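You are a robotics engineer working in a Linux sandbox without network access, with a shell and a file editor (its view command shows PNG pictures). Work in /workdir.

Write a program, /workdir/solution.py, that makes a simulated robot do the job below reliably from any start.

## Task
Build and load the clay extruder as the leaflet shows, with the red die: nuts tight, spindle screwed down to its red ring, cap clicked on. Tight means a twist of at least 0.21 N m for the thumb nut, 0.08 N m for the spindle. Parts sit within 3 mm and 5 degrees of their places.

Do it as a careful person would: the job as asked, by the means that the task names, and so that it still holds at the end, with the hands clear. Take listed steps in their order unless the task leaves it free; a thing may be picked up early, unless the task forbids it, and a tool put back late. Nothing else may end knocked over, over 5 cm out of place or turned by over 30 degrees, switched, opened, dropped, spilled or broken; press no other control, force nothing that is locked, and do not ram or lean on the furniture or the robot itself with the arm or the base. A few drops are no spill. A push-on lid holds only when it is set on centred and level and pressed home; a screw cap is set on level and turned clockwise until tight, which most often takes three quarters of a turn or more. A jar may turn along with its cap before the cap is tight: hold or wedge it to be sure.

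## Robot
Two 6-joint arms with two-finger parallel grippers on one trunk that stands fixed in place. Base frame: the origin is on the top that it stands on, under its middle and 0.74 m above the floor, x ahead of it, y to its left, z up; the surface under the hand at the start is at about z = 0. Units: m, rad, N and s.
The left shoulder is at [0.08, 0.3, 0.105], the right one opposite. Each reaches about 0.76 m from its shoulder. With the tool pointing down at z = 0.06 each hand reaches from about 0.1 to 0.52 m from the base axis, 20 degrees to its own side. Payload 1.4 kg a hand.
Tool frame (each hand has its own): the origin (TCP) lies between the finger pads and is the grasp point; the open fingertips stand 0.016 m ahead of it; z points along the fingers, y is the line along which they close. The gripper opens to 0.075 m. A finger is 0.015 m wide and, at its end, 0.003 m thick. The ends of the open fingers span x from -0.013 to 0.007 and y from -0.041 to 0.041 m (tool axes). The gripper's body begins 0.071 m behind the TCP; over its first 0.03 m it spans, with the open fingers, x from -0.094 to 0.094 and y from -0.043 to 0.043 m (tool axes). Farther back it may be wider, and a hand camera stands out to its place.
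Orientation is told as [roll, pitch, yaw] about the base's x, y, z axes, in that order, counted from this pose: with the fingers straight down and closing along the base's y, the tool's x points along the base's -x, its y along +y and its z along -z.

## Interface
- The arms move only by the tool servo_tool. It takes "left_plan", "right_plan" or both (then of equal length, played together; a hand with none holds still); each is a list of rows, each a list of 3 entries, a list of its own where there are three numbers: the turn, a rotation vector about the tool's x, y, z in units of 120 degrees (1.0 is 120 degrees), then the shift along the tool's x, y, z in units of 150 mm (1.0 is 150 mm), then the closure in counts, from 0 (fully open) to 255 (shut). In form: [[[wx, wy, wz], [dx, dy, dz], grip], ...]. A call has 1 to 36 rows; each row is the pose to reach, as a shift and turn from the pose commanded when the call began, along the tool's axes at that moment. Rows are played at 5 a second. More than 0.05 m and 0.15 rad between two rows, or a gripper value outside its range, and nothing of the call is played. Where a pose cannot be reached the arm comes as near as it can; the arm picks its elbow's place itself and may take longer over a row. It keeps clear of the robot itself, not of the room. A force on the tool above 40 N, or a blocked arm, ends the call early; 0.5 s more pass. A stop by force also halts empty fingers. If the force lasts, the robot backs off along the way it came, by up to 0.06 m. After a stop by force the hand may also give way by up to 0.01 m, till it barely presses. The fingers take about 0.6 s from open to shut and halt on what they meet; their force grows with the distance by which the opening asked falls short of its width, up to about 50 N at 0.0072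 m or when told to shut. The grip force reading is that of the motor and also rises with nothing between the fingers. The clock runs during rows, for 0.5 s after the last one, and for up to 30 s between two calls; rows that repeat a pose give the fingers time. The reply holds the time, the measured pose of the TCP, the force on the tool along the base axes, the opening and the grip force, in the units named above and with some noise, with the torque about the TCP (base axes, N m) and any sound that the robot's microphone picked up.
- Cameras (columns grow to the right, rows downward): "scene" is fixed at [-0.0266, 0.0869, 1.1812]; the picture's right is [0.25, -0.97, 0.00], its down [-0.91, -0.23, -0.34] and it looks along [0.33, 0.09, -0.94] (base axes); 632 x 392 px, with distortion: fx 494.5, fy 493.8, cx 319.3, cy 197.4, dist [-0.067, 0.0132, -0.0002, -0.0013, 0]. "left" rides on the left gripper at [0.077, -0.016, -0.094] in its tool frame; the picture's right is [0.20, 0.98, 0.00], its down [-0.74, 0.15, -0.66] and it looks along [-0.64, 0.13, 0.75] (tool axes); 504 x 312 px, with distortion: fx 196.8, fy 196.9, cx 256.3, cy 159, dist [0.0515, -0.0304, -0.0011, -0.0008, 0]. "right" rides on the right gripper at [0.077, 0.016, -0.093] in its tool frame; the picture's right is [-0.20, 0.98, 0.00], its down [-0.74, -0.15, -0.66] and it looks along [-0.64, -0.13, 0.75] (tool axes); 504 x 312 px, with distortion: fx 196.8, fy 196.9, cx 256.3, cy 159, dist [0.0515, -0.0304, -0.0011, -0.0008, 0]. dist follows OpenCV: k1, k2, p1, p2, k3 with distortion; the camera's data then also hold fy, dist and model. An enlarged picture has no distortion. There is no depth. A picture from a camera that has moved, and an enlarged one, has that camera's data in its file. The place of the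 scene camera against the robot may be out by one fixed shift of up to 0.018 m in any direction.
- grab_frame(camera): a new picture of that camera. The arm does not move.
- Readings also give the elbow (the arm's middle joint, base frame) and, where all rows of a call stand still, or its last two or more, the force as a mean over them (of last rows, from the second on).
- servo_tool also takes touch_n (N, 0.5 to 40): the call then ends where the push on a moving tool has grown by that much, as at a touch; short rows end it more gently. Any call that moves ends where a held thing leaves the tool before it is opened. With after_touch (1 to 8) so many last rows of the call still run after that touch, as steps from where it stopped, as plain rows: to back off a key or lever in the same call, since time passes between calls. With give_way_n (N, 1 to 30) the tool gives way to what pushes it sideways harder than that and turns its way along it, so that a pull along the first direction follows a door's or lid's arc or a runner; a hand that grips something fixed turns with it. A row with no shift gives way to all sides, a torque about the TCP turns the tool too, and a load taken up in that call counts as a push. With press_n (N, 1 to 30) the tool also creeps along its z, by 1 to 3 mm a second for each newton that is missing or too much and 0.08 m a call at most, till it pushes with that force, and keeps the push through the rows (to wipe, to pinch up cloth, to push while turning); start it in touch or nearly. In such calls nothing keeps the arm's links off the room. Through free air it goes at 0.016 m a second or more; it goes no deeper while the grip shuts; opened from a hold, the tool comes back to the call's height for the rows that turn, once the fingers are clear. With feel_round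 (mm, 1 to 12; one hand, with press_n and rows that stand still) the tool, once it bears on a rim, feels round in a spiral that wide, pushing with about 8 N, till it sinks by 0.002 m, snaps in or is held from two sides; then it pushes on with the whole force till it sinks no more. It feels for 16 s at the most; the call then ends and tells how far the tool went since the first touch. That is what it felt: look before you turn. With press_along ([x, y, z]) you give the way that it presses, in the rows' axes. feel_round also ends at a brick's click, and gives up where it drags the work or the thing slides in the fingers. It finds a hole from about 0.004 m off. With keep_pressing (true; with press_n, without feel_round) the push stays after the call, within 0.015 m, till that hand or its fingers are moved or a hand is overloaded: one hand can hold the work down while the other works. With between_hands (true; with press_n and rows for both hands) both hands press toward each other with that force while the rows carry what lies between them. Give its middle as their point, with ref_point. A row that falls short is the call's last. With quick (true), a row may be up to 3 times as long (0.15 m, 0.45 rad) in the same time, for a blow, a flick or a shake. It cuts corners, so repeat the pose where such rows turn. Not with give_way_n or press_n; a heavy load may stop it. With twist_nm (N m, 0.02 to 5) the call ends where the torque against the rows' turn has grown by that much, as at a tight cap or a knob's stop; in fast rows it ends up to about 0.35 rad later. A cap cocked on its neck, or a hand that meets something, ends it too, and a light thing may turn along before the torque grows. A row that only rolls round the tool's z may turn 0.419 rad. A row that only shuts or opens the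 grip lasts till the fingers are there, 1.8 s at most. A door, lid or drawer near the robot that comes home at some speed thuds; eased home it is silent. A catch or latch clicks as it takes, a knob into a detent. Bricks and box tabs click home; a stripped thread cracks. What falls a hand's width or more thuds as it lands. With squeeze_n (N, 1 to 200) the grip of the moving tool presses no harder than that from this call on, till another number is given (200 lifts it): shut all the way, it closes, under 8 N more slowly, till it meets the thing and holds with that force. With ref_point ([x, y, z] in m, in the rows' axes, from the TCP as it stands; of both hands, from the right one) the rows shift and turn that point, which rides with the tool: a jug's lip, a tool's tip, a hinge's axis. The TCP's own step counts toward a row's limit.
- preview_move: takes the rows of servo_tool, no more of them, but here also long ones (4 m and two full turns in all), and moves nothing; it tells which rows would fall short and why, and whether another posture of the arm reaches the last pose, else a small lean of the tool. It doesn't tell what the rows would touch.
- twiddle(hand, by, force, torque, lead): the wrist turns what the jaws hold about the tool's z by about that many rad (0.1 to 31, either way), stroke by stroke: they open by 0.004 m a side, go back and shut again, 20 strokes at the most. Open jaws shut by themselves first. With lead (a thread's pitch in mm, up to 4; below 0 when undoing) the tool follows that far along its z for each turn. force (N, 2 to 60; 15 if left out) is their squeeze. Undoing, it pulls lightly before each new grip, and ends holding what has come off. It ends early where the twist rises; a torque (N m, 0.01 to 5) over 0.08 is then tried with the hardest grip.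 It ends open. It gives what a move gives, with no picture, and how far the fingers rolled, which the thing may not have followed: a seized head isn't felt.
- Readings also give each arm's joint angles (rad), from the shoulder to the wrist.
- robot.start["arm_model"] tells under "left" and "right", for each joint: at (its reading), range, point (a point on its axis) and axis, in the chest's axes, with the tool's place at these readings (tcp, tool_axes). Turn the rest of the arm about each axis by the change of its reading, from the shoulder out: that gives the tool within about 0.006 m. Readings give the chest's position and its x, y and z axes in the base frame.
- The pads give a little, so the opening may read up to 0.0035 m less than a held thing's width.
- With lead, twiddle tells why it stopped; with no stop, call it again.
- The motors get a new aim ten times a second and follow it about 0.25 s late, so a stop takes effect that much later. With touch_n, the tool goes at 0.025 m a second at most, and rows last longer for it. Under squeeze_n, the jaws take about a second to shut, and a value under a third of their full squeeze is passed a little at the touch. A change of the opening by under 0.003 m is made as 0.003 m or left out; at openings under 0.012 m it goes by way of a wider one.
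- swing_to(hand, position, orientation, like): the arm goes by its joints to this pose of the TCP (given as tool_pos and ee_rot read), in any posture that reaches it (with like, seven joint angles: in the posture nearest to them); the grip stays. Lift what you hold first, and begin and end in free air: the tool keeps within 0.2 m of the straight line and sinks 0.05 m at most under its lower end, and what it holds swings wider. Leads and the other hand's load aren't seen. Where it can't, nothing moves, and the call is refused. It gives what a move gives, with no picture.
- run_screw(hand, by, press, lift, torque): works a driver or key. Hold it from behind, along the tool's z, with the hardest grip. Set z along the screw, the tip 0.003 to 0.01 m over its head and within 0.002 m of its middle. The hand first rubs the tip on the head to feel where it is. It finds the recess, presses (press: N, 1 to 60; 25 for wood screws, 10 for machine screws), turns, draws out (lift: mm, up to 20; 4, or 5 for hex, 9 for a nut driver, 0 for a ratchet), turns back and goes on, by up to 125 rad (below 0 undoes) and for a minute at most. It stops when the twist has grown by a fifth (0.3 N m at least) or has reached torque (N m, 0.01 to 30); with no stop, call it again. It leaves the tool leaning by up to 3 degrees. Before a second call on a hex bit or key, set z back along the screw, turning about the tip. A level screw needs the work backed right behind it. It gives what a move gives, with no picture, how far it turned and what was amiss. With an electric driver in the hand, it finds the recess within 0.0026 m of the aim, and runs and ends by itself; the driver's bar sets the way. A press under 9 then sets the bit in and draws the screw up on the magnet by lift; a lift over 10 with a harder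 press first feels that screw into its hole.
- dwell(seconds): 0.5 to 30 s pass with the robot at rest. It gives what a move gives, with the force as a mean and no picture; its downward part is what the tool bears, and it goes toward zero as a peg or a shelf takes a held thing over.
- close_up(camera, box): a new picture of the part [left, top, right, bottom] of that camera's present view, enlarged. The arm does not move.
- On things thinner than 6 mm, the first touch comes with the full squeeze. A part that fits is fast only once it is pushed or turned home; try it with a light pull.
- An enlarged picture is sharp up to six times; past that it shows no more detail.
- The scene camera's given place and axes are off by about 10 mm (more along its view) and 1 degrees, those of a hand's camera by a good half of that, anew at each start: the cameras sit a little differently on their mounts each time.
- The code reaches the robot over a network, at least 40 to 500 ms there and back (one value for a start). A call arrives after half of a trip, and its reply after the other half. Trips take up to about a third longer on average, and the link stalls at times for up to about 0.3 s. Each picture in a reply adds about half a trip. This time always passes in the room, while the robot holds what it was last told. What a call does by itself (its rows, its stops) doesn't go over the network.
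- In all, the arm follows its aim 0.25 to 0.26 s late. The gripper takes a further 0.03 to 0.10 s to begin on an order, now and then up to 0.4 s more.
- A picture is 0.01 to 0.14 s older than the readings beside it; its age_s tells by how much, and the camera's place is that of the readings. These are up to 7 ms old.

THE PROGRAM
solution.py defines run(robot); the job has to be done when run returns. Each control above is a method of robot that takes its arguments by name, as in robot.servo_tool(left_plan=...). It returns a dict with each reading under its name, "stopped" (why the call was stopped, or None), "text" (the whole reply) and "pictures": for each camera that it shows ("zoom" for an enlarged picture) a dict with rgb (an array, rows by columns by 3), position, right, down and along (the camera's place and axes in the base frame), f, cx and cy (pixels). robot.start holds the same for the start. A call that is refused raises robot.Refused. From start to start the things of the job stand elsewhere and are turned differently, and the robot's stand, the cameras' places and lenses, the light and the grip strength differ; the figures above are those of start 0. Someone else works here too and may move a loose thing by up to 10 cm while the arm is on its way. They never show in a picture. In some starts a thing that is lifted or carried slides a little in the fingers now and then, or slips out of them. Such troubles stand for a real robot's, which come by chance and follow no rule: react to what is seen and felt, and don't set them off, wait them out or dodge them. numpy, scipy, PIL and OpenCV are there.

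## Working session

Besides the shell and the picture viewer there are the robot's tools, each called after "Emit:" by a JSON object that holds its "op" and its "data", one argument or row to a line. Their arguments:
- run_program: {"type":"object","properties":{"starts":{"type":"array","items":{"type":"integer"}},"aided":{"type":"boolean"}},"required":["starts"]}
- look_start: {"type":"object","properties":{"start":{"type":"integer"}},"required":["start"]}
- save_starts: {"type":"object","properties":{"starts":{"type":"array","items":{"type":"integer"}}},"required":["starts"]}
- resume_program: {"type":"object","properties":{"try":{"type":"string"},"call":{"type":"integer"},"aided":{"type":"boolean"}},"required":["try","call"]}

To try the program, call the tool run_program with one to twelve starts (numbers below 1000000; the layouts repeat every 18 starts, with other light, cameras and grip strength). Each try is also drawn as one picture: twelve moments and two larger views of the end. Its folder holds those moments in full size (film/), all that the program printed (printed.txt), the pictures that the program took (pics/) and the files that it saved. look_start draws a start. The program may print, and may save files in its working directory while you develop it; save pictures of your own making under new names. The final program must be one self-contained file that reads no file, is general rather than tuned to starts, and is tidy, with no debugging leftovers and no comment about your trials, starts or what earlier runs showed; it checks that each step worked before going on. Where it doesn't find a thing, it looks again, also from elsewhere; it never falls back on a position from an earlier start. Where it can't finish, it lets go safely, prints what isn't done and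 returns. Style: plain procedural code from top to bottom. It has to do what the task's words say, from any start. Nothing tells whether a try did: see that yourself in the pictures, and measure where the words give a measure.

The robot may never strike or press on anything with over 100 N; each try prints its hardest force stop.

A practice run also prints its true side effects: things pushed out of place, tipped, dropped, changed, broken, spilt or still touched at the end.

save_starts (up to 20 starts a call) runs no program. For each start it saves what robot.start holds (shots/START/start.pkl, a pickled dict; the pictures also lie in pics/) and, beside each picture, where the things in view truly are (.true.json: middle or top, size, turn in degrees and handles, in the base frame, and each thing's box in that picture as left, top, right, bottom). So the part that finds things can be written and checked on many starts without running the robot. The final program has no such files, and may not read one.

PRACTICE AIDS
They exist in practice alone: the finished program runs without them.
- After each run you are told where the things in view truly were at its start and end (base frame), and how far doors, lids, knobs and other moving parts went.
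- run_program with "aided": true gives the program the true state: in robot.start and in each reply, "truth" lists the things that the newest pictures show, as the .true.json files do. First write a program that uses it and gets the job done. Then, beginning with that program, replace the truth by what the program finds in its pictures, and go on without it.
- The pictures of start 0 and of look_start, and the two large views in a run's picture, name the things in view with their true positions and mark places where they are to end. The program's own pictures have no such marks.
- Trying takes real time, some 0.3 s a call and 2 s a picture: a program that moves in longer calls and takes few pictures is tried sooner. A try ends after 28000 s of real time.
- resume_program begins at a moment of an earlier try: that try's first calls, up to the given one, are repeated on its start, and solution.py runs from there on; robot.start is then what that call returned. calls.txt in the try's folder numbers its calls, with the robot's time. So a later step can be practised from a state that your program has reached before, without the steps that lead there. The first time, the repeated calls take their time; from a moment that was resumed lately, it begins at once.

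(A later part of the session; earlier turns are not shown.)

```bash
cd /workdir && cat src/C_job.py dev/log.py dev/t1.py dev/harness.py tools/show.sh; python3 tools/build.py dev/harness.py dev/log.py dev/t1.py
```

```text
# ---------------------------------------------------------------- the job

def get_ready(robot):
    """Swings both arms out of the scene camera's way, finds the things and returns the arm nearest to the stand."""
    arms = [new_arm(robot, hand) for hand in ('left', 'right')]
    survey = dict(arms[0])
    for arm in arms:
        rise(arm, .18)
    for swing in (1.9, 1.2, 0):
        for arm in arms:
            follow(arm, divide(motors(arm), parked(arm, swing)))
        scan(survey, 'scene')
        if not set(missing(survey)) - {'bag', 'block', 'green die', 'yellow die'}:
            break
    stands = [thing for thing in survey['things'] if thing['kind'] == 'stand']
    if not stands:
        raise Setback('the stand is not to be seen')
    stands[0]['pose'] = shift(*stands[0]['pose'][:3, 3]) @ spin(2, wrapped(heading(stands[0]['pose']), np.pi))
    arms.sort(key=lambda arm: norm(arm['foot'][:2, 3] - stands[0]['pose'][:2, 3]))
    follow(arms[1], divide(motors(arms[1]), parked(arms[1])))
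    arms[0].update(things=survey['things'], bare=survey['bare'], stand=stands[0])
    return arms[0]


def confirm(arm, thing, seat, tolerance=.005):
    """Checks by sight that a listed part is at its seat, if need be from a second place."""
    kind = thing['kind']
    for again in (False, True):
        if again:
            point_camera(arm, apply(seat, [0, 0, height_of(kind)]), (.06, .09, .13))
        found = inspect(arm, thing, seat)
        above = found['pose'][2, 3] - seat[2, 3]
        if found['score'] > .65 and -.006 < above < tolerance and found['pose'][2, 2] > np.cos(.09):
            thing['pose'] = seat
            return
    if thing is not arm['thread']:
        forget(arm, thing)
    elif found['score'] > .65:
        thing['pose'][2, 3] = thing['end'] + above
    raise Setback(f'the {kind} is not seen at its seat')


def insert(arm, kind, height, guide):
    """Takes a part and lowers it along the stand's middle to this height. Returns its seat and the tool's pose there."""
    seat = stand_of(arm) @ shift(z=height)
    seat = seat @ spin(2, take(arm, kind, seat))
    goal = bring(arm, seat, guide)
    lower(arm, goal)
    return seat, goal


def seat_die(arm):
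    seat, _ = insert(arm, 'die', .052, arm['stand'])
    leave(arm)
    confirm(arm, list_seated(arm, 'die', seat), seat)


def seat_barrel(arm):
    seat, _ = insert(arm, 'barrel', .062, arm['stand'])
    leave(arm)
    confirm(arm, list_seated(arm, 'barrel', seat), seat)


def bore_lightness(arm):
    """How light the barrel's mouth looks against its rim."""
    rings = [apply(stand_of(arm), [(r * np.cos(a), r * np.sin(a), .147) for a in ALL_ROUND]) for r in (.019, .026)]
    view = look(arm, arm['hand'], rings[1], .01) or look(arm, arm['hand'])
    bore, rim = np.median(sample(view['smooth'], pixels(view, np.array(rings))).mean(-1), 1)
    return bore / rim


def load_slug(arm):
    insert(arm, 'slug', .134, arm['stand'])
    leave(arm)
    if bore_lightness(arm) > .8:
        raise Setback('the slug has not gone down the barrel')
    list_seated(arm, 'slug', stand_of(arm) @ shift(z=.068 + .03 * len(seated(arm, 'slug'))))


def seat_piston(arm):
    seat, _ = insert(arm, 'piston', .128, arm['stand'])
    leave(arm)
    if bore_lightness(arm) < .8:
        raise Setback('the piston is not level with the mouth of the barrel')
    list_seated(arm, 'piston', seat)


def seat_crosshead(arm):
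    """The wrist cannot hold it level that high, so it is started on the studs with a lean and slides down when let go."""
    stand = stand_of(arm)
    yaw = take(arm, 'crosshead', stand @ shift(z=.19) @ spin(1, -.22) @ spin(2, np.pi / 2))
    held = arm['held']['pose']
    tool = leaned(arm, stand @ shift(z=.199) @ spin(2, np.pi / 2 + yaw) @ inverse(held), held[:3, 3])
    lower(arm, bring(arm, shift(z=-FREE['crosshead'][0]) @ tool @ held, arm['stand']))
    leave(arm)
    seat = stand @ shift(z=.167) @ spin(2, np.pi / 2)
    confirm(arm, list_seated(arm, 'crosshead', seat), seat, .008)


def screw_in(arm, kind, seat):
    """Screws a part of this kind down to the seat; one that is already on its thread is gripped again there."""
    if not arm['thread']:
        start_thread(arm, kind, seat, seated(arm, 'crosshead')[0])
    screw_down(arm, arm['thread'])


def fasten_nut(arm):
    first = all(nut is arm['thread'] for nut in seated(arm, 'nut'))
    seat = stand_of(arm) @ shift(0, POST if first else -POST, .181)
    screw_in(arm, 'nut', seat)
    leave(arm)
    confirm(arm, arm['thread'], seat, .003)
    arm['thread'] = None


def ring_height(arm):
    """How far above the crosshead the spindle's red ring ends."""
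    crosshead = seated(arm, 'crosshead')[0]
    top = apply(crosshead['pose'], [0, 0, .014])
    top = top + seen_shift(arm, crosshead, top)[0]
    view = look(arm, arm['hand'], [top], .025) or look(arm, arm['hand'])
    facing, heights = (view['pose'][:3, 3] - top) * [1, 1, 0], np.arange(-.004, .022, .00025)
    tints = sample(view['tint'], pixels(view, top + .006 * facing / norm(facing) + heights[:, None] * [0, 0, 1])[None])[0]
    return heights[tints[:, 0] > TINTS['red'][0] / 2].max(initial=-np.inf)


def fasten_spindle(arm):
    seat = stand_of(arm) @ shift(z=.1655)
    screw_in(arm, 'spindle', seat)
    ring = ring_height(arm)
    if not -.002 < ring < .0055:
        arm['thread']['pose'][2, 3] = arm['thread']['end'] + max(ring - .0025, 0)
        raise Setback('the red ring of the spindle is not at the crosshead')
    leave(arm)
    arm['thread'] = None


def seat_handle(arm):
    seat, _ = insert(arm, 'handle', .2385, seated(arm, 'crosshead')[0])
    leave(arm)
    confirm(arm, list_seated(arm, 'handle', seat), seat)


def square_handle(arm):
    """Turns the handle in line with the crosshead: the open fingertips push its wings until both touch."""
    handle, square = seated(arm, 'handle')[0], stand_of(arm) @ shift(z=.2385) @ spin(2, np.pi / 2)
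    fingertips = spin(1, -.63) @ DOWNWARD @ shift(.006, 0, -.016)
    back, near, touch = [stand_of(arm) @ shift(x, 0, .2435) @ fingertips for x in (-.06, -.02, -.0045)]
    travel(arm, joints_for(arm, back))
    set_gap(arm, .055)
    settle(arm, back, .0015)
    glide(arm, near, .004)
    glide(arm, touch, .002)
    settle(arm, touch, tries=2)
    glide(arm, near)
    glide(arm, shift(z=.02) @ back)
    found, handle['pose'] = inspect(arm, handle, square), square
    if found['score'] < .6 or abs(wrapped(heading(found['pose']) - heading(square), np.pi)) > .07:
        raise Setback('the handle is not in line with the crosshead')


def click_cap(arm):
    seat, goal = insert(arm, 'cap', .258, seated(arm, 'crosshead')[0])
    arm['heard'] = ''
    for push in (8, 13, 18, 24, 30, 34):
        follow(arm, aims_for(arm, [goal]), push=push)
        if 'snap' in arm['heard'] or 'click' in arm['heard']:
            break
    else:
        follow(arm, aims_for(arm, [goal]), push=-5)
        if tool_now(arm)[2, 3] > goal[2, 3] + .005:
            raise Setback('the cap does not click on')
    glide(arm, goal)
    leave(arm)
    confirm(arm, list_seated(arm, 'cap', seat), shift(z=-.001) @ seat)


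def recover(arm):
    """Frees the hand after a setback, and looks where a part that it has lost may have fallen."""
    held = arm['held']
    if held and arm['thread']:
        leave(arm)
    elif held and is_holding(arm, held['kind']):
        if norm((tool_now(arm) - stand_of(arm))[:2, 3]) < .08:
            rise(arm, FREE[held['kind']][1])
        put_aside(arm)
    elif held:
        arm['held'] = None
        call(arm, 'dwell', seconds=2)
        overlook(arm, tool_now(arm)[:3, 3])


def attempt(arm, step, tries=6):
    """Carries out a step, again after each setback. Returns whether it worked."""
    arm['barred'] = []
    for number in range(tries):
        try:
            if number:
                recover(arm)
            step(arm)
            return True
        except Setback as setback:
            print(f'Setback: {setback}.')
    return False


STEPS = (('the calibration', calibrate), ('the red die', seat_die), ('the barrel', seat_barrel),
         ('the first slug', load_slug), ('the second slug', load_slug), ('the piston', seat_piston),
         ('the crosshead', seat_crosshead), ('the first nut', fasten_nut), ('the second nut', fasten_nut),
         ('the spindle', fasten_spindle), ('the handle', seat_handle), ('the turn of the handle', square_handle),
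         ('the cap', click_cap))


def stand_back(arm):
    recover(arm)
    travel(arm, parked(arm, 1.2))


def open_hand(arm):
    set_gap(arm, .075)


def run(robot):
    try:
        arm = get_ready(robot)
    except Setback as setback:
        print(f'Nothing is done: {setback}.')
        return
    undone = [name for name, _ in STEPS]
    for name, step in STEPS:
        if attempt(arm, step):
            undone.remove(name)
        elif step is not square_handle:
            break
    if not attempt(arm, stand_back, 2):
        attempt(arm, open_hand, 1)
    print('Not done: ' + ', '.join(undone) + '.' if undone else 'The extruder is built and loaded.')
def _wrap(name,after):
    old=globals()[name]
    def new(*a,**k):
        t=a[0]['reply']['time'];r=old(*a,**k);after(r,t,*a,**k);return r
    globals()[name]=new
def _truth(arm,kind,cam=None):
    names=dict(die='strap die',barrel='extruder barrel',slug='clay slug',handle='wing handle',nut='thumb nut',cap='lock cap')
    return [(t['centre'],t['yaw'],t['tilt']) for t in LAST.get('truth',[]) if t['name']==names.get(kind,kind)]
LAST={};FITS=[]
_look=look
def look(arm,camera,*a,**k):
    r=arm['robot'];old=r.close_up
    class P:
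        def close_up(s,**k):
            z=old(**k);LAST.clear();LAST.update(z);return z
    v=_look(dict(arm,robot=P()),camera,*a,**k);LAST['view']=v;return v
def _pic(f,tag):
    v=LAST['view'];im=np.ascontiguousarray(v['smooth'].astype(np.uint8))
    if 'points' in f:
        for p,g in zip(pixels(v,apply(f['pose'],f['points'])),f['good']): cv2.circle(im,tuple(int(round(x)) for x in p),1,(0,255,0) if g else (255,0,255),-1)
    cv2.imwrite('fit_%03d_%s.png'%(len(FITS),tag),im[:,:,::-1]);FITS.append(1)
def _mh(f,t,arm):
    h=arm['held'];P=h['pose'];c=apply(P,[0,0,GRIPS[h['kind']][1]/1000])*1e3
    print('  held %.0f'%t,h['kind'],'gap %.1f'%(reading(arm,'finger_gap')*1e3),'fit %.2f/%d'%(f['score'],f['count']),c,'lean %.1f side %.1f'%(np.degrees(np.arctan2(-P[0,2],-P[2,2])),np.degrees(P[1,2])),_truth(arm,h['kind'])[:1] or '');_pic(f,h['kind'])
_wrap('measure_held',_mh)
def _ss(r,t,arm,guide,point): print('  guide',guide['kind'],r[0]*1e3,'%.2f/%d'%(r[1]['score'],r[1]['count']));_pic(r[1],'guide')
_wrap('seen_shift',_ss)
_wrap('grasp',lambda r,t,arm,th,g:print('  grasp %.0f'%t,th['kind'],r,'lean %.0f'%np.degrees(np.arccos(-g[2,2])),mm(th['pose']),'at %.0f'%(1e3*apply(g,[0,0,.011])[0]),'gap %.1f'%(reading(arm,'finger_gap')*1e3)))
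_wrap('lay_down',lambda r,t,arm,g:print('  laid',mm(g)))
_wrap('check',lambda r,t,arm,th,*d:r or print('  not seen',th['kind'],'kept' if any(x is th for x in arm['things']) else 'FORGOTTEN'))
_lower=lower
def lower(arm,goal):
    global glide
    old=glide;out=[]
    def glide(a,g,*p,**k):
        out.append('%s'%off(tool_now(a),goal)[:3]);r=old(a,g,*p,**k);out.append('>%.0f'%((g-goal)[2,3]*1e3)+(' '+r if r else ''));return r
    try: return _lower(arm,goal)
    finally:
        glide=old;sg=(goal@arm['held']['pose']-goal@mount_of(arm))[:3,3] if arm['held'] else [1,0]
        print('  lower',arm['held'] and arm['held']['kind'],'n=%d'%sum(o.startswith('>%.0f'%(FREE[arm['held']['kind']][0]*1e3)) for o in out),'sight',apply(spin(2,-np.arctan2(sg[1],sg[0])),off(tool_now(arm),goal)[:3]),' '.join(out[2:40]),off(tool_now(arm),goal),reading(arm,'wrist_force'))
def _in(f,t,arm,thing,seat): kind=thing['kind'];print('  inspect',kind,off(f['pose'],seat),'%.2f/%d'%(f['score'],f['count']),_truth(arm,kind));_pic(f,'in_'+kind)
_wrap('inspect',_in)
_wrap('bore_lightness',lambda r,t,arm:print('  bore %.2f'%r))
_wrap('stroke',lambda r,t,arm,thread:print('%.0f%s'%(np.degrees(r[0]),'' if not r[1] else '!' if 'torque' in r[1] else '~' if 'left the' in r[1] else r[1]),end=' '))
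_wrap('ring_height',lambda r,t,arm:print('  ring %.1f'%(r*1e3),_truth(arm,'spindle')))
_call=call
def call(arm,control,**k):
    r=_call(arm,control,**k)
    if r.get('heard'): print('  HEARD',r['heard'],r['time'])
    if r.get('stopped') and 'twist_nm' not in k: print('  STOP',r['stopped'][:70],r['time'])
    return r
_follow=follow
def follow(arm,path,*a,**k):
    q0=motors(arm);t=arm['reply']['time'];r=_follow(arm,path,*a,**k)
    with open('moves.pkl','ab') as f: pickle.dump(dict(q0=q0,path=np.array(path),q1=motors(arm),aim=arm['aim'],held=arm['held'] and arm['held']['kind'],hand=arm['hand'],t=t,t1=arm['reply']['time'],k=k,r=r),f)
    return r

_attempt=attempt
def attempt(arm,step,*a):
    def logged(arm):
        try: return step(arm)
        except Setback:
            print('  at',' < '.join(f.name for f in traceback.extract_tb(sys.exc_info()[2])[:0:-1] if f.name!='new'),'t',arm['reply']['time']);raise
    print('#',step.__name__,arm['reply']['time']);r=_attempt(arm,logged,*a)
    N.append(1);pickle.dump({k:v for k,v in arm.items() if k!='robot'},open('state_%02d.pkl'%len(N),'wb'));return r
N=[]
import sys
run=guarded(run)
import pickle,time,os,traceback
np.set_printoptions(precision=1,suppress=True,linewidth=200)
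def save(arm,name):
    call(arm,'dwell',seconds=.5)
    pickle.dump({k:v for k,v in arm.items() if k!='robot'},open(f'state_{name}.pkl','wb'));print('== saved',name,'t',arm['reply']['time'])
def load(robot,path):
    arm=pickle.load(open('/workdir/runs/'+path,'rb'));arm.update(robot=robot,reply=robot.start);arm.setdefault('stiction',STICTION);return arm
def mm(T): return (T[:3,3]*1e3).round(1)
def off(T,G): return np.r_[(T-G)[:3,3]*1e3,np.degrees(rotvec(T@inverse(G)))].round(1)
ARMS=[]
_new_arm=new_arm
def new_arm(*a):
    ARMS.append(_new_arm(*a));return ARMS[-1]
_load=load
def load(*a):
    ARMS.append(_load(*a));return ARMS[-1]
def guarded(f):
    def run(robot):
        try: f(robot)
        except Exception:
            print(''.join(traceback.format_exc().splitlines(True)[-9:]))
            for arm in ARMS:
                if 'stand' in arm: pickle.dump({k:v for k,v in arm.items() if k!='robot'},open('state_crash.pkl','wb'))
    return run
import builtins
def print(*a,**k):
    with open('log.txt','a') as f: builtins.print(*a,**k,file=f)
#!/bin/bash
# usage: show.sh N  -> condensed logs of the last batch
cd /workdir; n=$(ls -d runs/* | tail -1 | cut -c6-8)
for d in runs/${1:-$n}_*; do echo "=== $d $(tail -1 $d/calls.txt)"; grep -v "^  held\|^  guide\|^  lower\|kept$\|^  bore\|~~~\|^  inspect.* 0\.[789]./\|^  inspect.* 1\.00/\|grasp.*True" $d/log.txt | sed -E 's/(([0-9]+) )(\2 ){3,}/\2.. /g' | cut -c1-${2:-200} | awk '/^#/{printf "%s ",$0;n=1;next}{if(n)print "";n=0;print}'; done
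```

Emit:
{"op": "run_program", "data": {
  "starts": [2,3,5,9,10,11,12,13,14,15,16,17]
}}

```text
start 2: the program ran to its end; ended at 3659 s after 1883 calls; force stops 0; side effects: none; picture: runs/047_start2/film.png
truly, at the start (base frame, m): strap die middle [0.124, 0.472, 0.008], turned 78.0 degrees; extruder barrel middle [0.462, 0.355, 0.043], turned -130.0 degrees; clay slug middle [0.481, 0.197, 0.015], turned 161.0 degrees; clay slug middle [0.421, 0.54, 0.015], turned 60.0 degrees; piston middle [0.39, 0.443, 0.018], turned 134.0 degrees; crosshead middle [0.2, 0.082, 0.007], turned -30.0 degrees; wing handle middle [0.195, 0.252, 0.009], turned 11.0 degrees; thumb nut middle [0.401, -0.053, 0.008], turned -60.0 degrees; thumb nut middle [0.498, 0.135, 0.008], turned 173.0 degrees; spindle middle [0.47, 0.032, 0.013], turned 49.0 degrees; lock cap middle [0.349, -0.047, 0.009], turned 28.0 degrees; coil die middle [0.265, 0.61, 0.008], turned -70.0 degrees; long ware board middle [0.48, -0.2, 0.006], turned -88.0 degrees; star die middle [0.255, 0.43, 0.008], turned -70.0 degrees; bagged clay middle [0.45, 0.85, 0.043], turned -94.0 degrees; spindle block middle [0.425, 0.1, 0.017], turned -90.0 degrees
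truly, at the end (base frame, m): strap die middle [0.36, 0.3, 0.06], turned 89.0 degrees; extruder barrel middle [0.359, 0.3, 0.105], turned -147.0 degrees; clay slug middle [0.361, 0.299, 0.113], turned 166.0 degrees; piston middle [0.359, 0.3, 0.146], turned 117.0 degrees; crosshead middle [0.36, 0.299, 0.174], turned -89.0 degrees; wing handle middle [0.361, 0.3, 0.248], turned 90.0 degrees; thumb nut middle [0.36, 0.356, 0.189], turned 14.0 degrees; thumb nut middle [0.36, 0.244, 0.189], turned 170.0 degrees; spindle middle [0.36, 0.299, 0.215], turned -140.0 degrees; lock cap middle [0.36, 0.299, 0.266], turned 70.0 degrees; star die middle [0.255, 0.43, 0.008], turned -70.0 degrees; coil die middle [0.265, 0.61, 0.008], turned -70.0 degrees

start 3: the program ran to its end; ended at 2534 s after 1009 calls; force stops 0; side effects: none; picture: runs/047_start3/film.png
truly, at the start (base frame, m): strap die middle [0.174, -0.071, 0.008], turned 154.0 degrees; extruder barrel middle [0.366, 0.051, 0.043], turned 20.0 degrees; clay slug middle [0.469, -0.053, 0.015], turned -175.0 degrees; clay slug middle [0.524, -0.369, 0.015], turned -121.0 degrees; piston middle [0.439, -0.165, 0.018], turned -132.0 degrees; crosshead middle [0.288, -0.479, 0.007], turned -99.0 degrees; wing handle middle [0.29, -0.313, 0.009], turned 88.0 degrees; thumb nut middle [0.216, -0.382, 0.008], turned -29.0 degrees; thumb nut middle [0.134, -0.458, 0.008], turned -165.0 degrees; spindle middle [0.302, -0.621, 0.012], turned 11.0 degrees; lock cap middle [0.465, -0.385, 0.009], turned -67.0 degrees; bagged clay middle [0.45, 0.25, 0.043], turned -94.0 degrees; spindle block middle [0.425, -0.5, 0.017], turned -90.0 degrees; star die middle [0.255, -0.17, 0.008], turned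 -70.0 degrees; leaflet middle [0.623, -0.065, 0.133], turned -87.0 degrees; coil die middle [0.265, 0.01, 0.008], turned -70.0 degrees
truly, at the end (base frame, m): extruder barrel middle [0.359, -0.3, 0.105], turned -31.0 degrees; piston middle [0.359, -0.3, 0.146], turned -149.0 degrees; crosshead middle [0.36, -0.3, 0.174], turned 90.0 degrees; wing handle middle [0.361, -0.3, 0.248], turned -90.0 degrees; thumb nut middle [0.36, -0.356, 0.189], turned 41.0 degrees; thumb nut middle [0.36, -0.244, 0.189], turned 11.0 degrees; spindle middle [0.36, -0.3, 0.215], turned -70.0 degrees; lock cap middle [0.36, -0.3, 0.266], turned -114.0 degrees; spindle block middle [0.425, -0.5, 0.017], turned -90.0 degrees

start 5: the program ran to its end; ended at 3064 s after 1713 calls; force stops 0; side effects: none; picture: runs/047_start5/film.png
truly, at the start (base frame, m): strap die middle [0.084, -0.083, 0.008], turned 104.0 degrees; extruder barrel middle [0.38, 0.045, 0.043], turned -58.0 degrees; clay slug middle [0.216, -0.383, 0.015], turned 149.0 degrees; clay slug middle [0.449, -0.07, 0.015], turned 12.0 degrees; piston middle [0.382, 0.135, 0.018], turned 58.0 degrees; crosshead middle [0.502, -0.189, 0.007], turned -87.0 degrees; wing handle middle [0.302, -0.311, 0.009], turned 111.0 degrees; thumb nut middle [0.141, -0.152, 0.008], turned 94.0 degrees; thumb nut middle [0.229, -0.234, 0.008], turned -102.0 degrees; spindle middle [0.181, -0.491, 0.012], turned 157.0 degrees; lock cap middle [0.495, -0.407, 0.009], turned 143.0 degrees; bagged clay middle [0.45, 0.35, 0.043], turned -94.0 degrees; spindle block middle [0.425, -0.4, 0.017], turned -90.0 degrees; coil die middle [0.265, 0.11, 0.008], turned -70.0 degrees; star die middle [0.255,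 -0.07, 0.008], turned -70.0 degrees; leaflet middle [0.661, 0.037, 0.133], turned -88.0 degrees
truly, at the end (base frame, m): extruder barrel middle [0.359, -0.2, 0.105], turned -103.0 degrees; piston middle [0.359, -0.2, 0.146], turned 28.0 degrees; crosshead middle [0.36, -0.199, 0.174], turned -90.0 degrees; wing handle middle [0.361, -0.2, 0.248], turned -89.0 degrees; thumb nut middle [0.36, -0.144, 0.189], turned 136.0 degrees; thumb nut middle [0.36, -0.256, 0.189], turned -134.0 degrees; spindle middle [0.36, -0.199, 0.215], turned -94.0 degrees; lock cap middle [0.495, -0.407, 0.009], turned 143.0 degrees

start 9: the program ran to its end; ended at 2211 s after 916 calls; force stops 0; side effects: none; picture: runs/047_start9/film.png
truly, at the start (base frame, m): strap die middle [0.128, -0.181, 0.008], turned -101.0 degrees; extruder barrel middle [0.46, -0.029, 0.043], turned -121.0 degrees; clay slug middle [0.387, -0.328, 0.015], turned -174.0 degrees; clay slug middle [0.483, -0.123, 0.015], turned 48.0 degrees; piston middle [0.492, 0.104, 0.018], turned 69.0 degrees; crosshead middle [0.243, -0.415, 0.007], turned -177.0 degrees; wing handle middle [0.25, -0.334, 0.009], turned -173.0 degrees; thumb nut middle [0.306, -0.519, 0.008], turned 103.0 degrees; thumb nut middle [0.194, -0.527, 0.008], turned -15.0 degrees; spindle middle [0.535, -0.468, 0.012], turned 82.0 degrees; lock cap middle [0.462, -0.245, 0.009], turned 155.0 degrees; bagged clay middle [0.45, 0.35, 0.043], turned -94.0 degrees; coil die middle [0.265, 0.11, 0.008], turned -70.0 degrees; spindle block middle [0.425, -0.4, 0.017], turned -90.0 degrees; leaflet middle [0.649, 0.008, 0.133], turned -88.0 degrees; long ware board middle [0.48, -0.7, 0.006], turned -88.0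 degrees
truly, at the end (base frame, m): strap die middle [0.36, -0.2, 0.06], turned -90.0 degrees; extruder barrel middle [0.36, -0.2, 0.105], turned -150.0 degrees; piston middle [0.36, -0.201, 0.146], turned 38.0 degrees; crosshead middle [0.361, -0.201, 0.174], turned -90.0 degrees; wing handle middle [0.362, -0.201, 0.248], turned 90.0 degrees; thumb nut middle [0.36, -0.144, 0.189], turned -153.0 degrees; thumb nut middle [0.36, -0.256, 0.189], turned 77.0 degrees; spindle middle [0.361, -0.201, 0.215], turned -116.0 degrees; lock cap middle [0.361, -0.201, 0.266], turned 94.0 degrees; spindle block middle [0.425, -0.4, 0.017], turned -90.0 degrees

start 10: the program ran to its end; ended at 2258 s after 898 calls; force stops 0; side effects: none; picture: runs/047_start10/film.png
truly, at the start (base frame, m): strap die middle [0.427, 0.037, 0.008], turned -159.0 degrees; extruder barrel middle [0.166, -0.13, 0.043], turned 178.0 degrees; clay slug middle [0.508, -0.246, 0.015], turned 98.0 degrees; clay slug middle [0.489, -0.065, 0.015], turned -128.0 degrees; piston middle [0.351, 0.129, 0.018], turned 11.0 degrees; crosshead middle [0.17, -0.511, 0.007], turned 109.0 degrees; wing handle middle [0.197, -0.241, 0.009], turned 7.0 degrees; thumb nut middle [0.349, -0.545, 0.008], turned -34.0 degrees; thumb nut middle [0.328, -0.388, 0.008], turned -54.0 degrees; spindle middle [0.234, -0.353, 0.012], turned -60.0 degrees; lock cap middle [0.278, -0.522, 0.009], turned 124.0 degrees; bagged clay middle [0.45, 0.35, 0.043], turned -94.0 degrees; spindle block middle [0.425, -0.4, 0.017], turned -90.0 degrees; coil die middle [0.265, 0.11, 0.008], turned -70.0 degrees; star die middle [0.255, -0.07, 0.008], turned -70.0 degrees; leaflet middle [0.652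, 0.021, 0.133], turned -93.0 degrees
truly, at the end (base frame, m): strap die middle [0.36, -0.2, 0.06], turned -87.0 degrees; extruder barrel middle [0.36, -0.2, 0.105], turned 130.0 degrees; piston middle [0.359, -0.2, 0.146], turned -32.0 degrees; crosshead middle [0.36, -0.199, 0.174], turned -89.0 degrees; wing handle middle [0.36, -0.199, 0.248], turned 90.0 degrees; thumb nut middle [0.36, -0.256, 0.189], turned 38.0 degrees; thumb nut middle [0.36, -0.144, 0.189], turned 16.0 degrees; spindle middle [0.36, -0.199, 0.215], turned 130.0 degrees; lock cap middle [0.36, -0.199, 0.266], turned 174.0 degrees

start 11: the program ran to its end; ended at 1933 s after 939 calls; force stops 0; side effects: none; picture: runs/047_start11/film.png
truly, at the start (base frame, m): strap die middle [0.397, 0.634, 0.008], turned 106.0 degrees; extruder barrel middle [0.451, 0.451, 0.043], turned 35.0 degrees; clay slug middle [0.358, 0.188, 0.015], turned -84.0 degrees; clay slug middle [0.144, 0.447, 0.015], turned -115.0 degrees; piston middle [0.446, 0.344, 0.018], turned 48.0 degrees; crosshead middle [0.525, 0.215, 0.007], turned -164.0 degrees; wing handle middle [0.268, 0.262, 0.009], turned -116.0 degrees; thumb nut middle [0.338, 0.125, 0.008], turned -62.0 degrees; thumb nut middle [0.239, 0.126, 0.008], turned -156.0 degrees; spindle middle [0.09, 0.077, 0.012], turned 126.0 degrees; lock cap middle [0.415, 0.169, 0.009], turned -12.0 degrees; long ware board middle [0.48, -0.2, 0.006], turned -88.0 degrees; spindle block middle [0.425, 0.1, 0.017], turned -90.0 degrees; star die middle [0.255, 0.43, 0.008], turned -70.0 degrees; leaflet middle [0.634, 0.529, 0.133], turned -97.0 degrees; coil die middle [0.265, 0.61, 0.008], turned -70.0 degrees
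truly, at the end (base frame, m): strap die middle [0.36, 0.3, 0.06], turned 89.0 degrees; extruder barrel middle [0.36, 0.3, 0.105], turned 20.0 degrees; clay slug middle [0.36, 0.3, 0.083], turned -145.0 degrees; piston middle [0.359, 0.3, 0.146], turned 93.0 degrees; crosshead middle [0.36, 0.3, 0.174], turned -90.0 degrees; wing handle middle [0.361, 0.3, 0.248], turned 90.0 degrees; thumb nut middle [0.36, 0.356, 0.189], turned 5.0 degrees; thumb nut middle [0.36, 0.244, 0.189], turned -107.0 degrees; spindle middle [0.36, 0.3, 0.215], turned -92.0 degrees; lock cap middle [0.36, 0.3, 0.266], turned -12.0 degrees; star die middle [0.255, 0.43, 0.008], turned -70.0 degrees; coil die middle [0.265, 0.61, 0.008], turned -70.0 degrees

start 12: the program ran to its end; ended at 3342 s after 1849 calls; force stops 0; side effects: none; picture: runs/047_start12/film.png
truly, at the start (base frame, m): strap die middle [0.483, -0.017, 0.008], turned 48.0 degrees; extruder barrel middle [0.484, -0.222, 0.043], turned 3.0 degrees; clay slug middle [0.147, -0.166, 0.015], turned -173.0 degrees; clay slug middle [0.378, 0.034, 0.015], turned -164.0 degrees; piston middle [0.458, 0.12, 0.018], turned 149.0 degrees; crosshead middle [0.319, -0.527, 0.007], turned 155.0 degrees; wing handle middle [0.175, 0.039, 0.009], turned 176.0 degrees; thumb nut middle [0.316, -0.358, 0.008], turned 152.0 degrees; thumb nut middle [0.171, -0.427, 0.008], turned 63.0 degrees; spindle middle [0.201, -0.301, 0.012], turned -112.0 degrees; lock cap middle [0.222, -0.43, 0.009], turned 137.0 degrees; bagged clay middle [0.45, 0.35, 0.043], turned -94.0 degrees; coil die middle [0.265, 0.11, 0.008], turned -70.0 degrees; spindle block middle [0.425, -0.4, 0.017], turned -90.0 degrees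; long ware board middle [0.48, -0.7, 0.006], turned -88.0 degrees; leaflet middle [0.656, -0.023, 0.133], turned -92.0 degrees
truly, at the end (base frame, m): strap die middle [0.36, -0.201, 0.06], turned 90.0 degrees; extruder barrel middle [0.359, -0.201, 0.105], turned 2.0 degrees; clay slug middle [0.362, -0.201, 0.113], turned 178.0 degrees; piston middle [0.36, -0.2, 0.146], turned 118.0 degrees; crosshead middle [0.361, -0.201, 0.174], turned -90.0 degrees; wing handle middle [0.068, 0.099, 0.009], turned 180.0 degrees; thumb nut middle [0.36, -0.144, 0.189], turned -153.0 degrees; thumb nut middle [0.36, -0.256, 0.189], turned -177.0 degrees; spindle middle [0.361, -0.201, 0.215], turned -121.0 degrees; lock cap middle [0.222, -0.43, 0.009], turned 137.0 degrees; spindle block middle [0.425, -0.4, 0.017], turned -90.0 degrees

start 13: the program ran to its end; ended at 2082 s after 1260 calls; force stops 1, the hardest at 45 N; side effects: none; picture: runs/047_start13/film.png
truly, at the start (base frame, m): strap die middle [0.241, 0.348, 0.008], turned -4.0 degrees; extruder barrel middle [0.394, 0.666, 0.043], turned -133.0 degrees; clay slug middle [0.38, 0.538, 0.015], turned 82.0 degrees; clay slug middle [0.48, 0.632, 0.015], turned 43.0 degrees; piston middle [0.456, 0.398, 0.018], turned 176.0 degrees; crosshead middle [0.255, 0.127, 0.007], turned -85.0 degrees; wing handle middle [0.118, 0.48, 0.009], turned -70.0 degrees; thumb nut middle [0.178, 0.063, 0.008], turned -169.0 degrees; thumb nut middle [0.333, 0.139, 0.008], turned 141.0 degrees; spindle middle [0.188, 0.282, 0.013], turned 177.0 degrees; lock cap middle [0.168, 0.175, 0.009], turned 130.0 degrees; long ware board middle [0.48, -0.2, 0.006], turned -88.0 degrees; star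 die middle [0.255, 0.43, 0.008], turned -70.0 degrees; spindle block middle [0.425, 0.1, 0.017], turned -90.0 degrees; coil die middle [0.265, 0.61, 0.008], turned -70.0 degrees; leaflet middle [0.652, 0.512, 0.133], turned -89.0 degrees
truly, at the end (base frame, m): strap die middle [0.36, 0.3, 0.06], turned -91.0 degrees; extruder barrel middle [0.359, 0.3, 0.105], turned -177.0 degrees; clay slug middle [0.359, 0.299, 0.083], turned 53.0 degrees; clay slug middle [0.359, 0.303, 0.113], turned 4.0 degrees; piston middle [0.359, 0.3, 0.146], turned -169.0 degrees; crosshead middle [0.36, 0.299, 0.174], turned -90.0 degrees; wing handle middle [0.118, 0.48, 0.009], turned -70.0 degrees; thumb nut middle [0.36, 0.356, 0.196], turned -71.0 degrees; thumb nut middle [0.059, 0.75, 0.008], turned -112.0 degrees; spindle middle [0.188, 0.282, 0.013], turned 177.0 degrees; lock cap middle [0.168, 0.175, 0.009], turned 130.0 degrees; star die middle [0.255, 0.43, 0.008], turned -70.0 degrees; coil die middle [0.265, 0.61, 0.008], turned -70.0 degrees

start 14: the program ran to its end; ended at 2616 s after 1145 calls; force stops 0; side effects: none; picture: runs/047_start14/film.png
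truly, at the start (base frame, m): strap die middle [0.107, 0.486, 0.008], turned 138.0 degrees; extruder barrel middle [0.448, 0.677, 0.043], turned 93.0 degrees; clay slug middle [0.442, 0.433, 0.015], turned 99.0 degrees; clay slug middle [0.167, 0.4, 0.015], turned 68.0 degrees; piston middle [0.38, 0.533, 0.018], turned -66.0 degrees; crosshead middle [0.52, 0.183, 0.007], turned 68.0 degrees; wing handle middle [0.199, 0.187, 0.009], turned -178.0 degrees; thumb nut middle [0.389, -0.023, 0.008], turned -86.0 degrees; thumb nut middle [0.348, 0.145, 0.008], turned 101.0 degrees; spindle middle [0.308, 0.067, 0.012], turned -148.0 degrees; lock cap middle [0.202, 0.089, 0.009], turned -104.0 degrees; coil die middle [0.265, 0.61, 0.008], turned -70.0 degrees; long ware board middle [0.48, -0.2, 0.006], turned -88.0 degrees; star die middle [0.255, 0.43, 0.008], turned -70.0 degrees; bagged clay middle [0.45, 0.85, 0.043], turned -94.0 degrees; spindle block middle [0.425, 0.1, 0.017], turned -90.0 degrees
truly, at the end (base frame, m): extruder barrel middle [0.36, 0.3, 0.105], turned 47.0 degrees; clay slug middle [0.358, 0.3, 0.083], turned -7.0 degrees; piston middle [0.36, 0.3, 0.146], turned -98.0 degrees; crosshead middle [0.36, 0.3, 0.174], turned -90.0 degrees; wing handle middle [0.361, 0.3, 0.248], turned -89.0 degrees; thumb nut middle [0.36, 0.356, 0.189], turned -6.0 degrees; thumb nut middle [0.36, 0.244, 0.189], turned 140.0 degrees; spindle middle [0.36, 0.3, 0.216], turned -110.0 degrees; lock cap middle [0.36, 0.3, 0.266], turned -28.0 degrees; star die middle [0.255, 0.43, 0.008], turned -70.0 degrees; coil die middle [0.265, 0.61, 0.008], turned -70.0 degrees

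start 15: the program ran to its end; ended at 3432 s after 1791 calls; force stops 0; side effects: none; picture: runs/047_start15/film.png
truly, at the start (base frame, m): strap die middle [0.363, -0.001, 0.008], turned -88.0 degrees; extruder barrel middle [0.376, 0.085, 0.043], turned 176.0 degrees; clay slug middle [0.148, -0.104, 0.015], turned 0.0 degrees; clay slug middle [0.13, 0.008, 0.015], turned 66.0 degrees; piston middle [0.48, -0.135, 0.018], turned -110.0 degrees; crosshead middle [0.52, -0.318, 0.007], turned 167.0 degrees; wing handle middle [0.216, -0.223, 0.009], turned 107.0 degrees; thumb nut middle [0.268, 0.005, 0.008], turned -78.0 degrees; thumb nut middle [0.513, -0.231, 0.008], turned -116.0 degrees; spindle middle [0.28, -0.458, 0.013], turned 111.0 degrees; lock cap middle [0.205, -0.407, 0.009], turned -134.0 degrees; bagged clay middle [0.45, 0.35, 0.043], turned -94.0 degrees; coil die middle [0.265, 0.11, 0.008], turned -70.0 degrees; spindle block middle [0.425, -0.4, 0.017], turned -90.0 degrees; leaflet middle [0.652, 0.024, 0.133], turned -93.0 degrees; long ware board middle [0.48, -0.7, 0.006], turned -88.0 degrees
truly, at the end (base frame, m): extruder barrel middle [0.359, -0.2, 0.105], turned 130.0 degrees; piston middle [0.359, -0.2, 0.146], turned -81.0 degrees; crosshead middle [0.36, -0.2, 0.174], turned -90.0 degrees; wing handle middle [0.361, -0.2, 0.248], turned -89.0 degrees; thumb nut middle [0.36, -0.256, 0.189], turned -112.0 degrees; thumb nut middle [0.36, -0.144, 0.189], turned -107.0 degrees; spindle middle [0.36, -0.2, 0.215], turned -73.0 degrees; lock cap middle [0.36, -0.2, 0.266], turned -45.0 degrees; spindle block middle [0.425, -0.4, 0.017], turned -90.0 degrees

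start 16: the program ran to its end; ended at 3443 s after 1761 calls; force stops 0; side effects: none; picture: runs/047_start16/film.png
truly, at the start (base frame, m): strap die middle [0.353, -0.037, 0.008], turned 9.0 degrees; extruder barrel middle [0.461, -0.154, 0.043], turned 165.0 degrees; clay slug middle [0.332, -0.458, 0.015], turned -102.0 degrees; clay slug middle [0.408, 0.035, 0.015], turned 102.0 degrees; piston middle [0.133, -0.186, 0.018], turned 85.0 degrees; crosshead middle [0.292, -0.571, 0.007], turned 22.0 degrees; wing handle middle [0.209, -0.339, 0.009], turned -149.0 degrees; thumb nut middle [0.597, -0.413, 0.008], turned -58.0 degrees; thumb nut middle [0.495, -0.413, 0.008], turned 63.0 degrees; spindle middle [0.176, -0.473, 0.012], turned -167.0 degrees; lock cap middle [0.476, -0.29, 0.009], turned 135.0 degrees; bagged clay middle [0.45, 0.25, 0.043], turned -94.0 degrees; spindle block middle [0.425, -0.5, 0.017], turned -90.0 degrees; coil die middle [0.265, 0.01, 0.008], turned -70.0 degrees; star die middle [0.255, -0.17, 0.008], turned -70.0 degrees; long ware board middle [0.48, -0.8, 0.006], turned -88.0 degrees
truly, at the end (base frame, m): strap die middle [0.361, -0.3, 0.06], turned -91.0 degrees; extruder barrel middle [0.361, -0.301, 0.105], turned 149.0 degrees; clay slug middle [0.361, -0.299, 0.083], turned 57.0 degrees; piston middle [0.36, -0.301, 0.146], turned 63.0 degrees; crosshead middle [0.359, -0.299, 0.174], turned -90.0 degrees; wing handle middle [0.36, -0.299, 0.248], turned 90.0 degrees; thumb nut middle [0.36, -0.244, 0.189], turned 5.0 degrees; thumb nut middle [0.36, -0.356, 0.189], turned 113.0 degrees; spindle middle [0.359, -0.299, 0.215], turned -136.0 degrees; lock cap middle [0.359,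 -0.299, 0.266], turned 60.0 degrees; spindle block middle [0.425, -0.5, 0.017], turned -90.0 degrees

start 17: the program ran to its end; ended at 1241 s after 856 calls; force stops 3, the hardest at 54 N; side effects: none; picture: runs/047_start17/film.png
truly, at the start (base frame, m): strap die middle [0.134, 0.418, 0.008], turned -53.0 degrees; extruder barrel middle [0.504, 0.22, 0.043], turned -106.0 degrees; clay slug middle [0.359, 0.462, 0.015], turned -89.0 degrees; clay slug middle [0.434, 0.475, 0.015], turned -86.0 degrees; piston middle [0.445, 0.547, 0.018], turned -118.0 degrees; crosshead middle [0.248, 0.038, 0.007], turned 41.0 degrees; wing handle middle [0.257, 0.213, 0.009], turned 58.0 degrees; thumb nut middle [0.438, 0.01, 0.008], turned -85.0 degrees; thumb nut middle [0.151, 0.226, 0.008], turned -152.0 degrees; spindle middle [0.452, 0.3, 0.014], turned -177.0 degrees; lock cap middle [0.38, 0.001, 0.009], turned 115.0 degrees; coil die middle [0.265, 0.61, 0.008], turned -70.0 degrees; long ware board middle [0.48, -0.2, 0.006], turned -88.0 degrees; star die middle [0.255, 0.43, 0.008], turned -70.0 degrees; bagged clay middle [0.45, 0.85, 0.043], turned -94.0 degrees; spindle block middle [0.425, 0.1, 0.017], turned -90.0 degrees
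truly, at the end (base frame, m): strap die middle [0.359, 0.3, 0.06], turned -91.0 degrees; extruder barrel middle [0.359, 0.3, 0.105], turned -102.0 degrees; clay slug middle [0.358, 0.301, 0.113], turned -123.0 degrees; piston middle [0.358, 0.301, 0.146], turned -150.0 degrees; crosshead middle [0.359, 0.301, 0.174], turned 90.0 degrees; wing handle middle [0.257, 0.213, 0.009], turned 58.0 degrees; thumb nut middle [0.36, 0.356, 0.196], turned -19.0 degrees; thumb nut middle [0.056, 0.745, 0.008], turned -68.0 degrees; spindle middle [0.452, 0.3, 0.014], turned -177.0 degrees; lock cap middle [0.38, 0.001, 0.009], turned 115.0 degrees; star die middle [0.255, 0.43, 0.008], turned -70.0 degrees; coil die middle [0.265, 0.61, 0.008], turned -70.0 degrees
```

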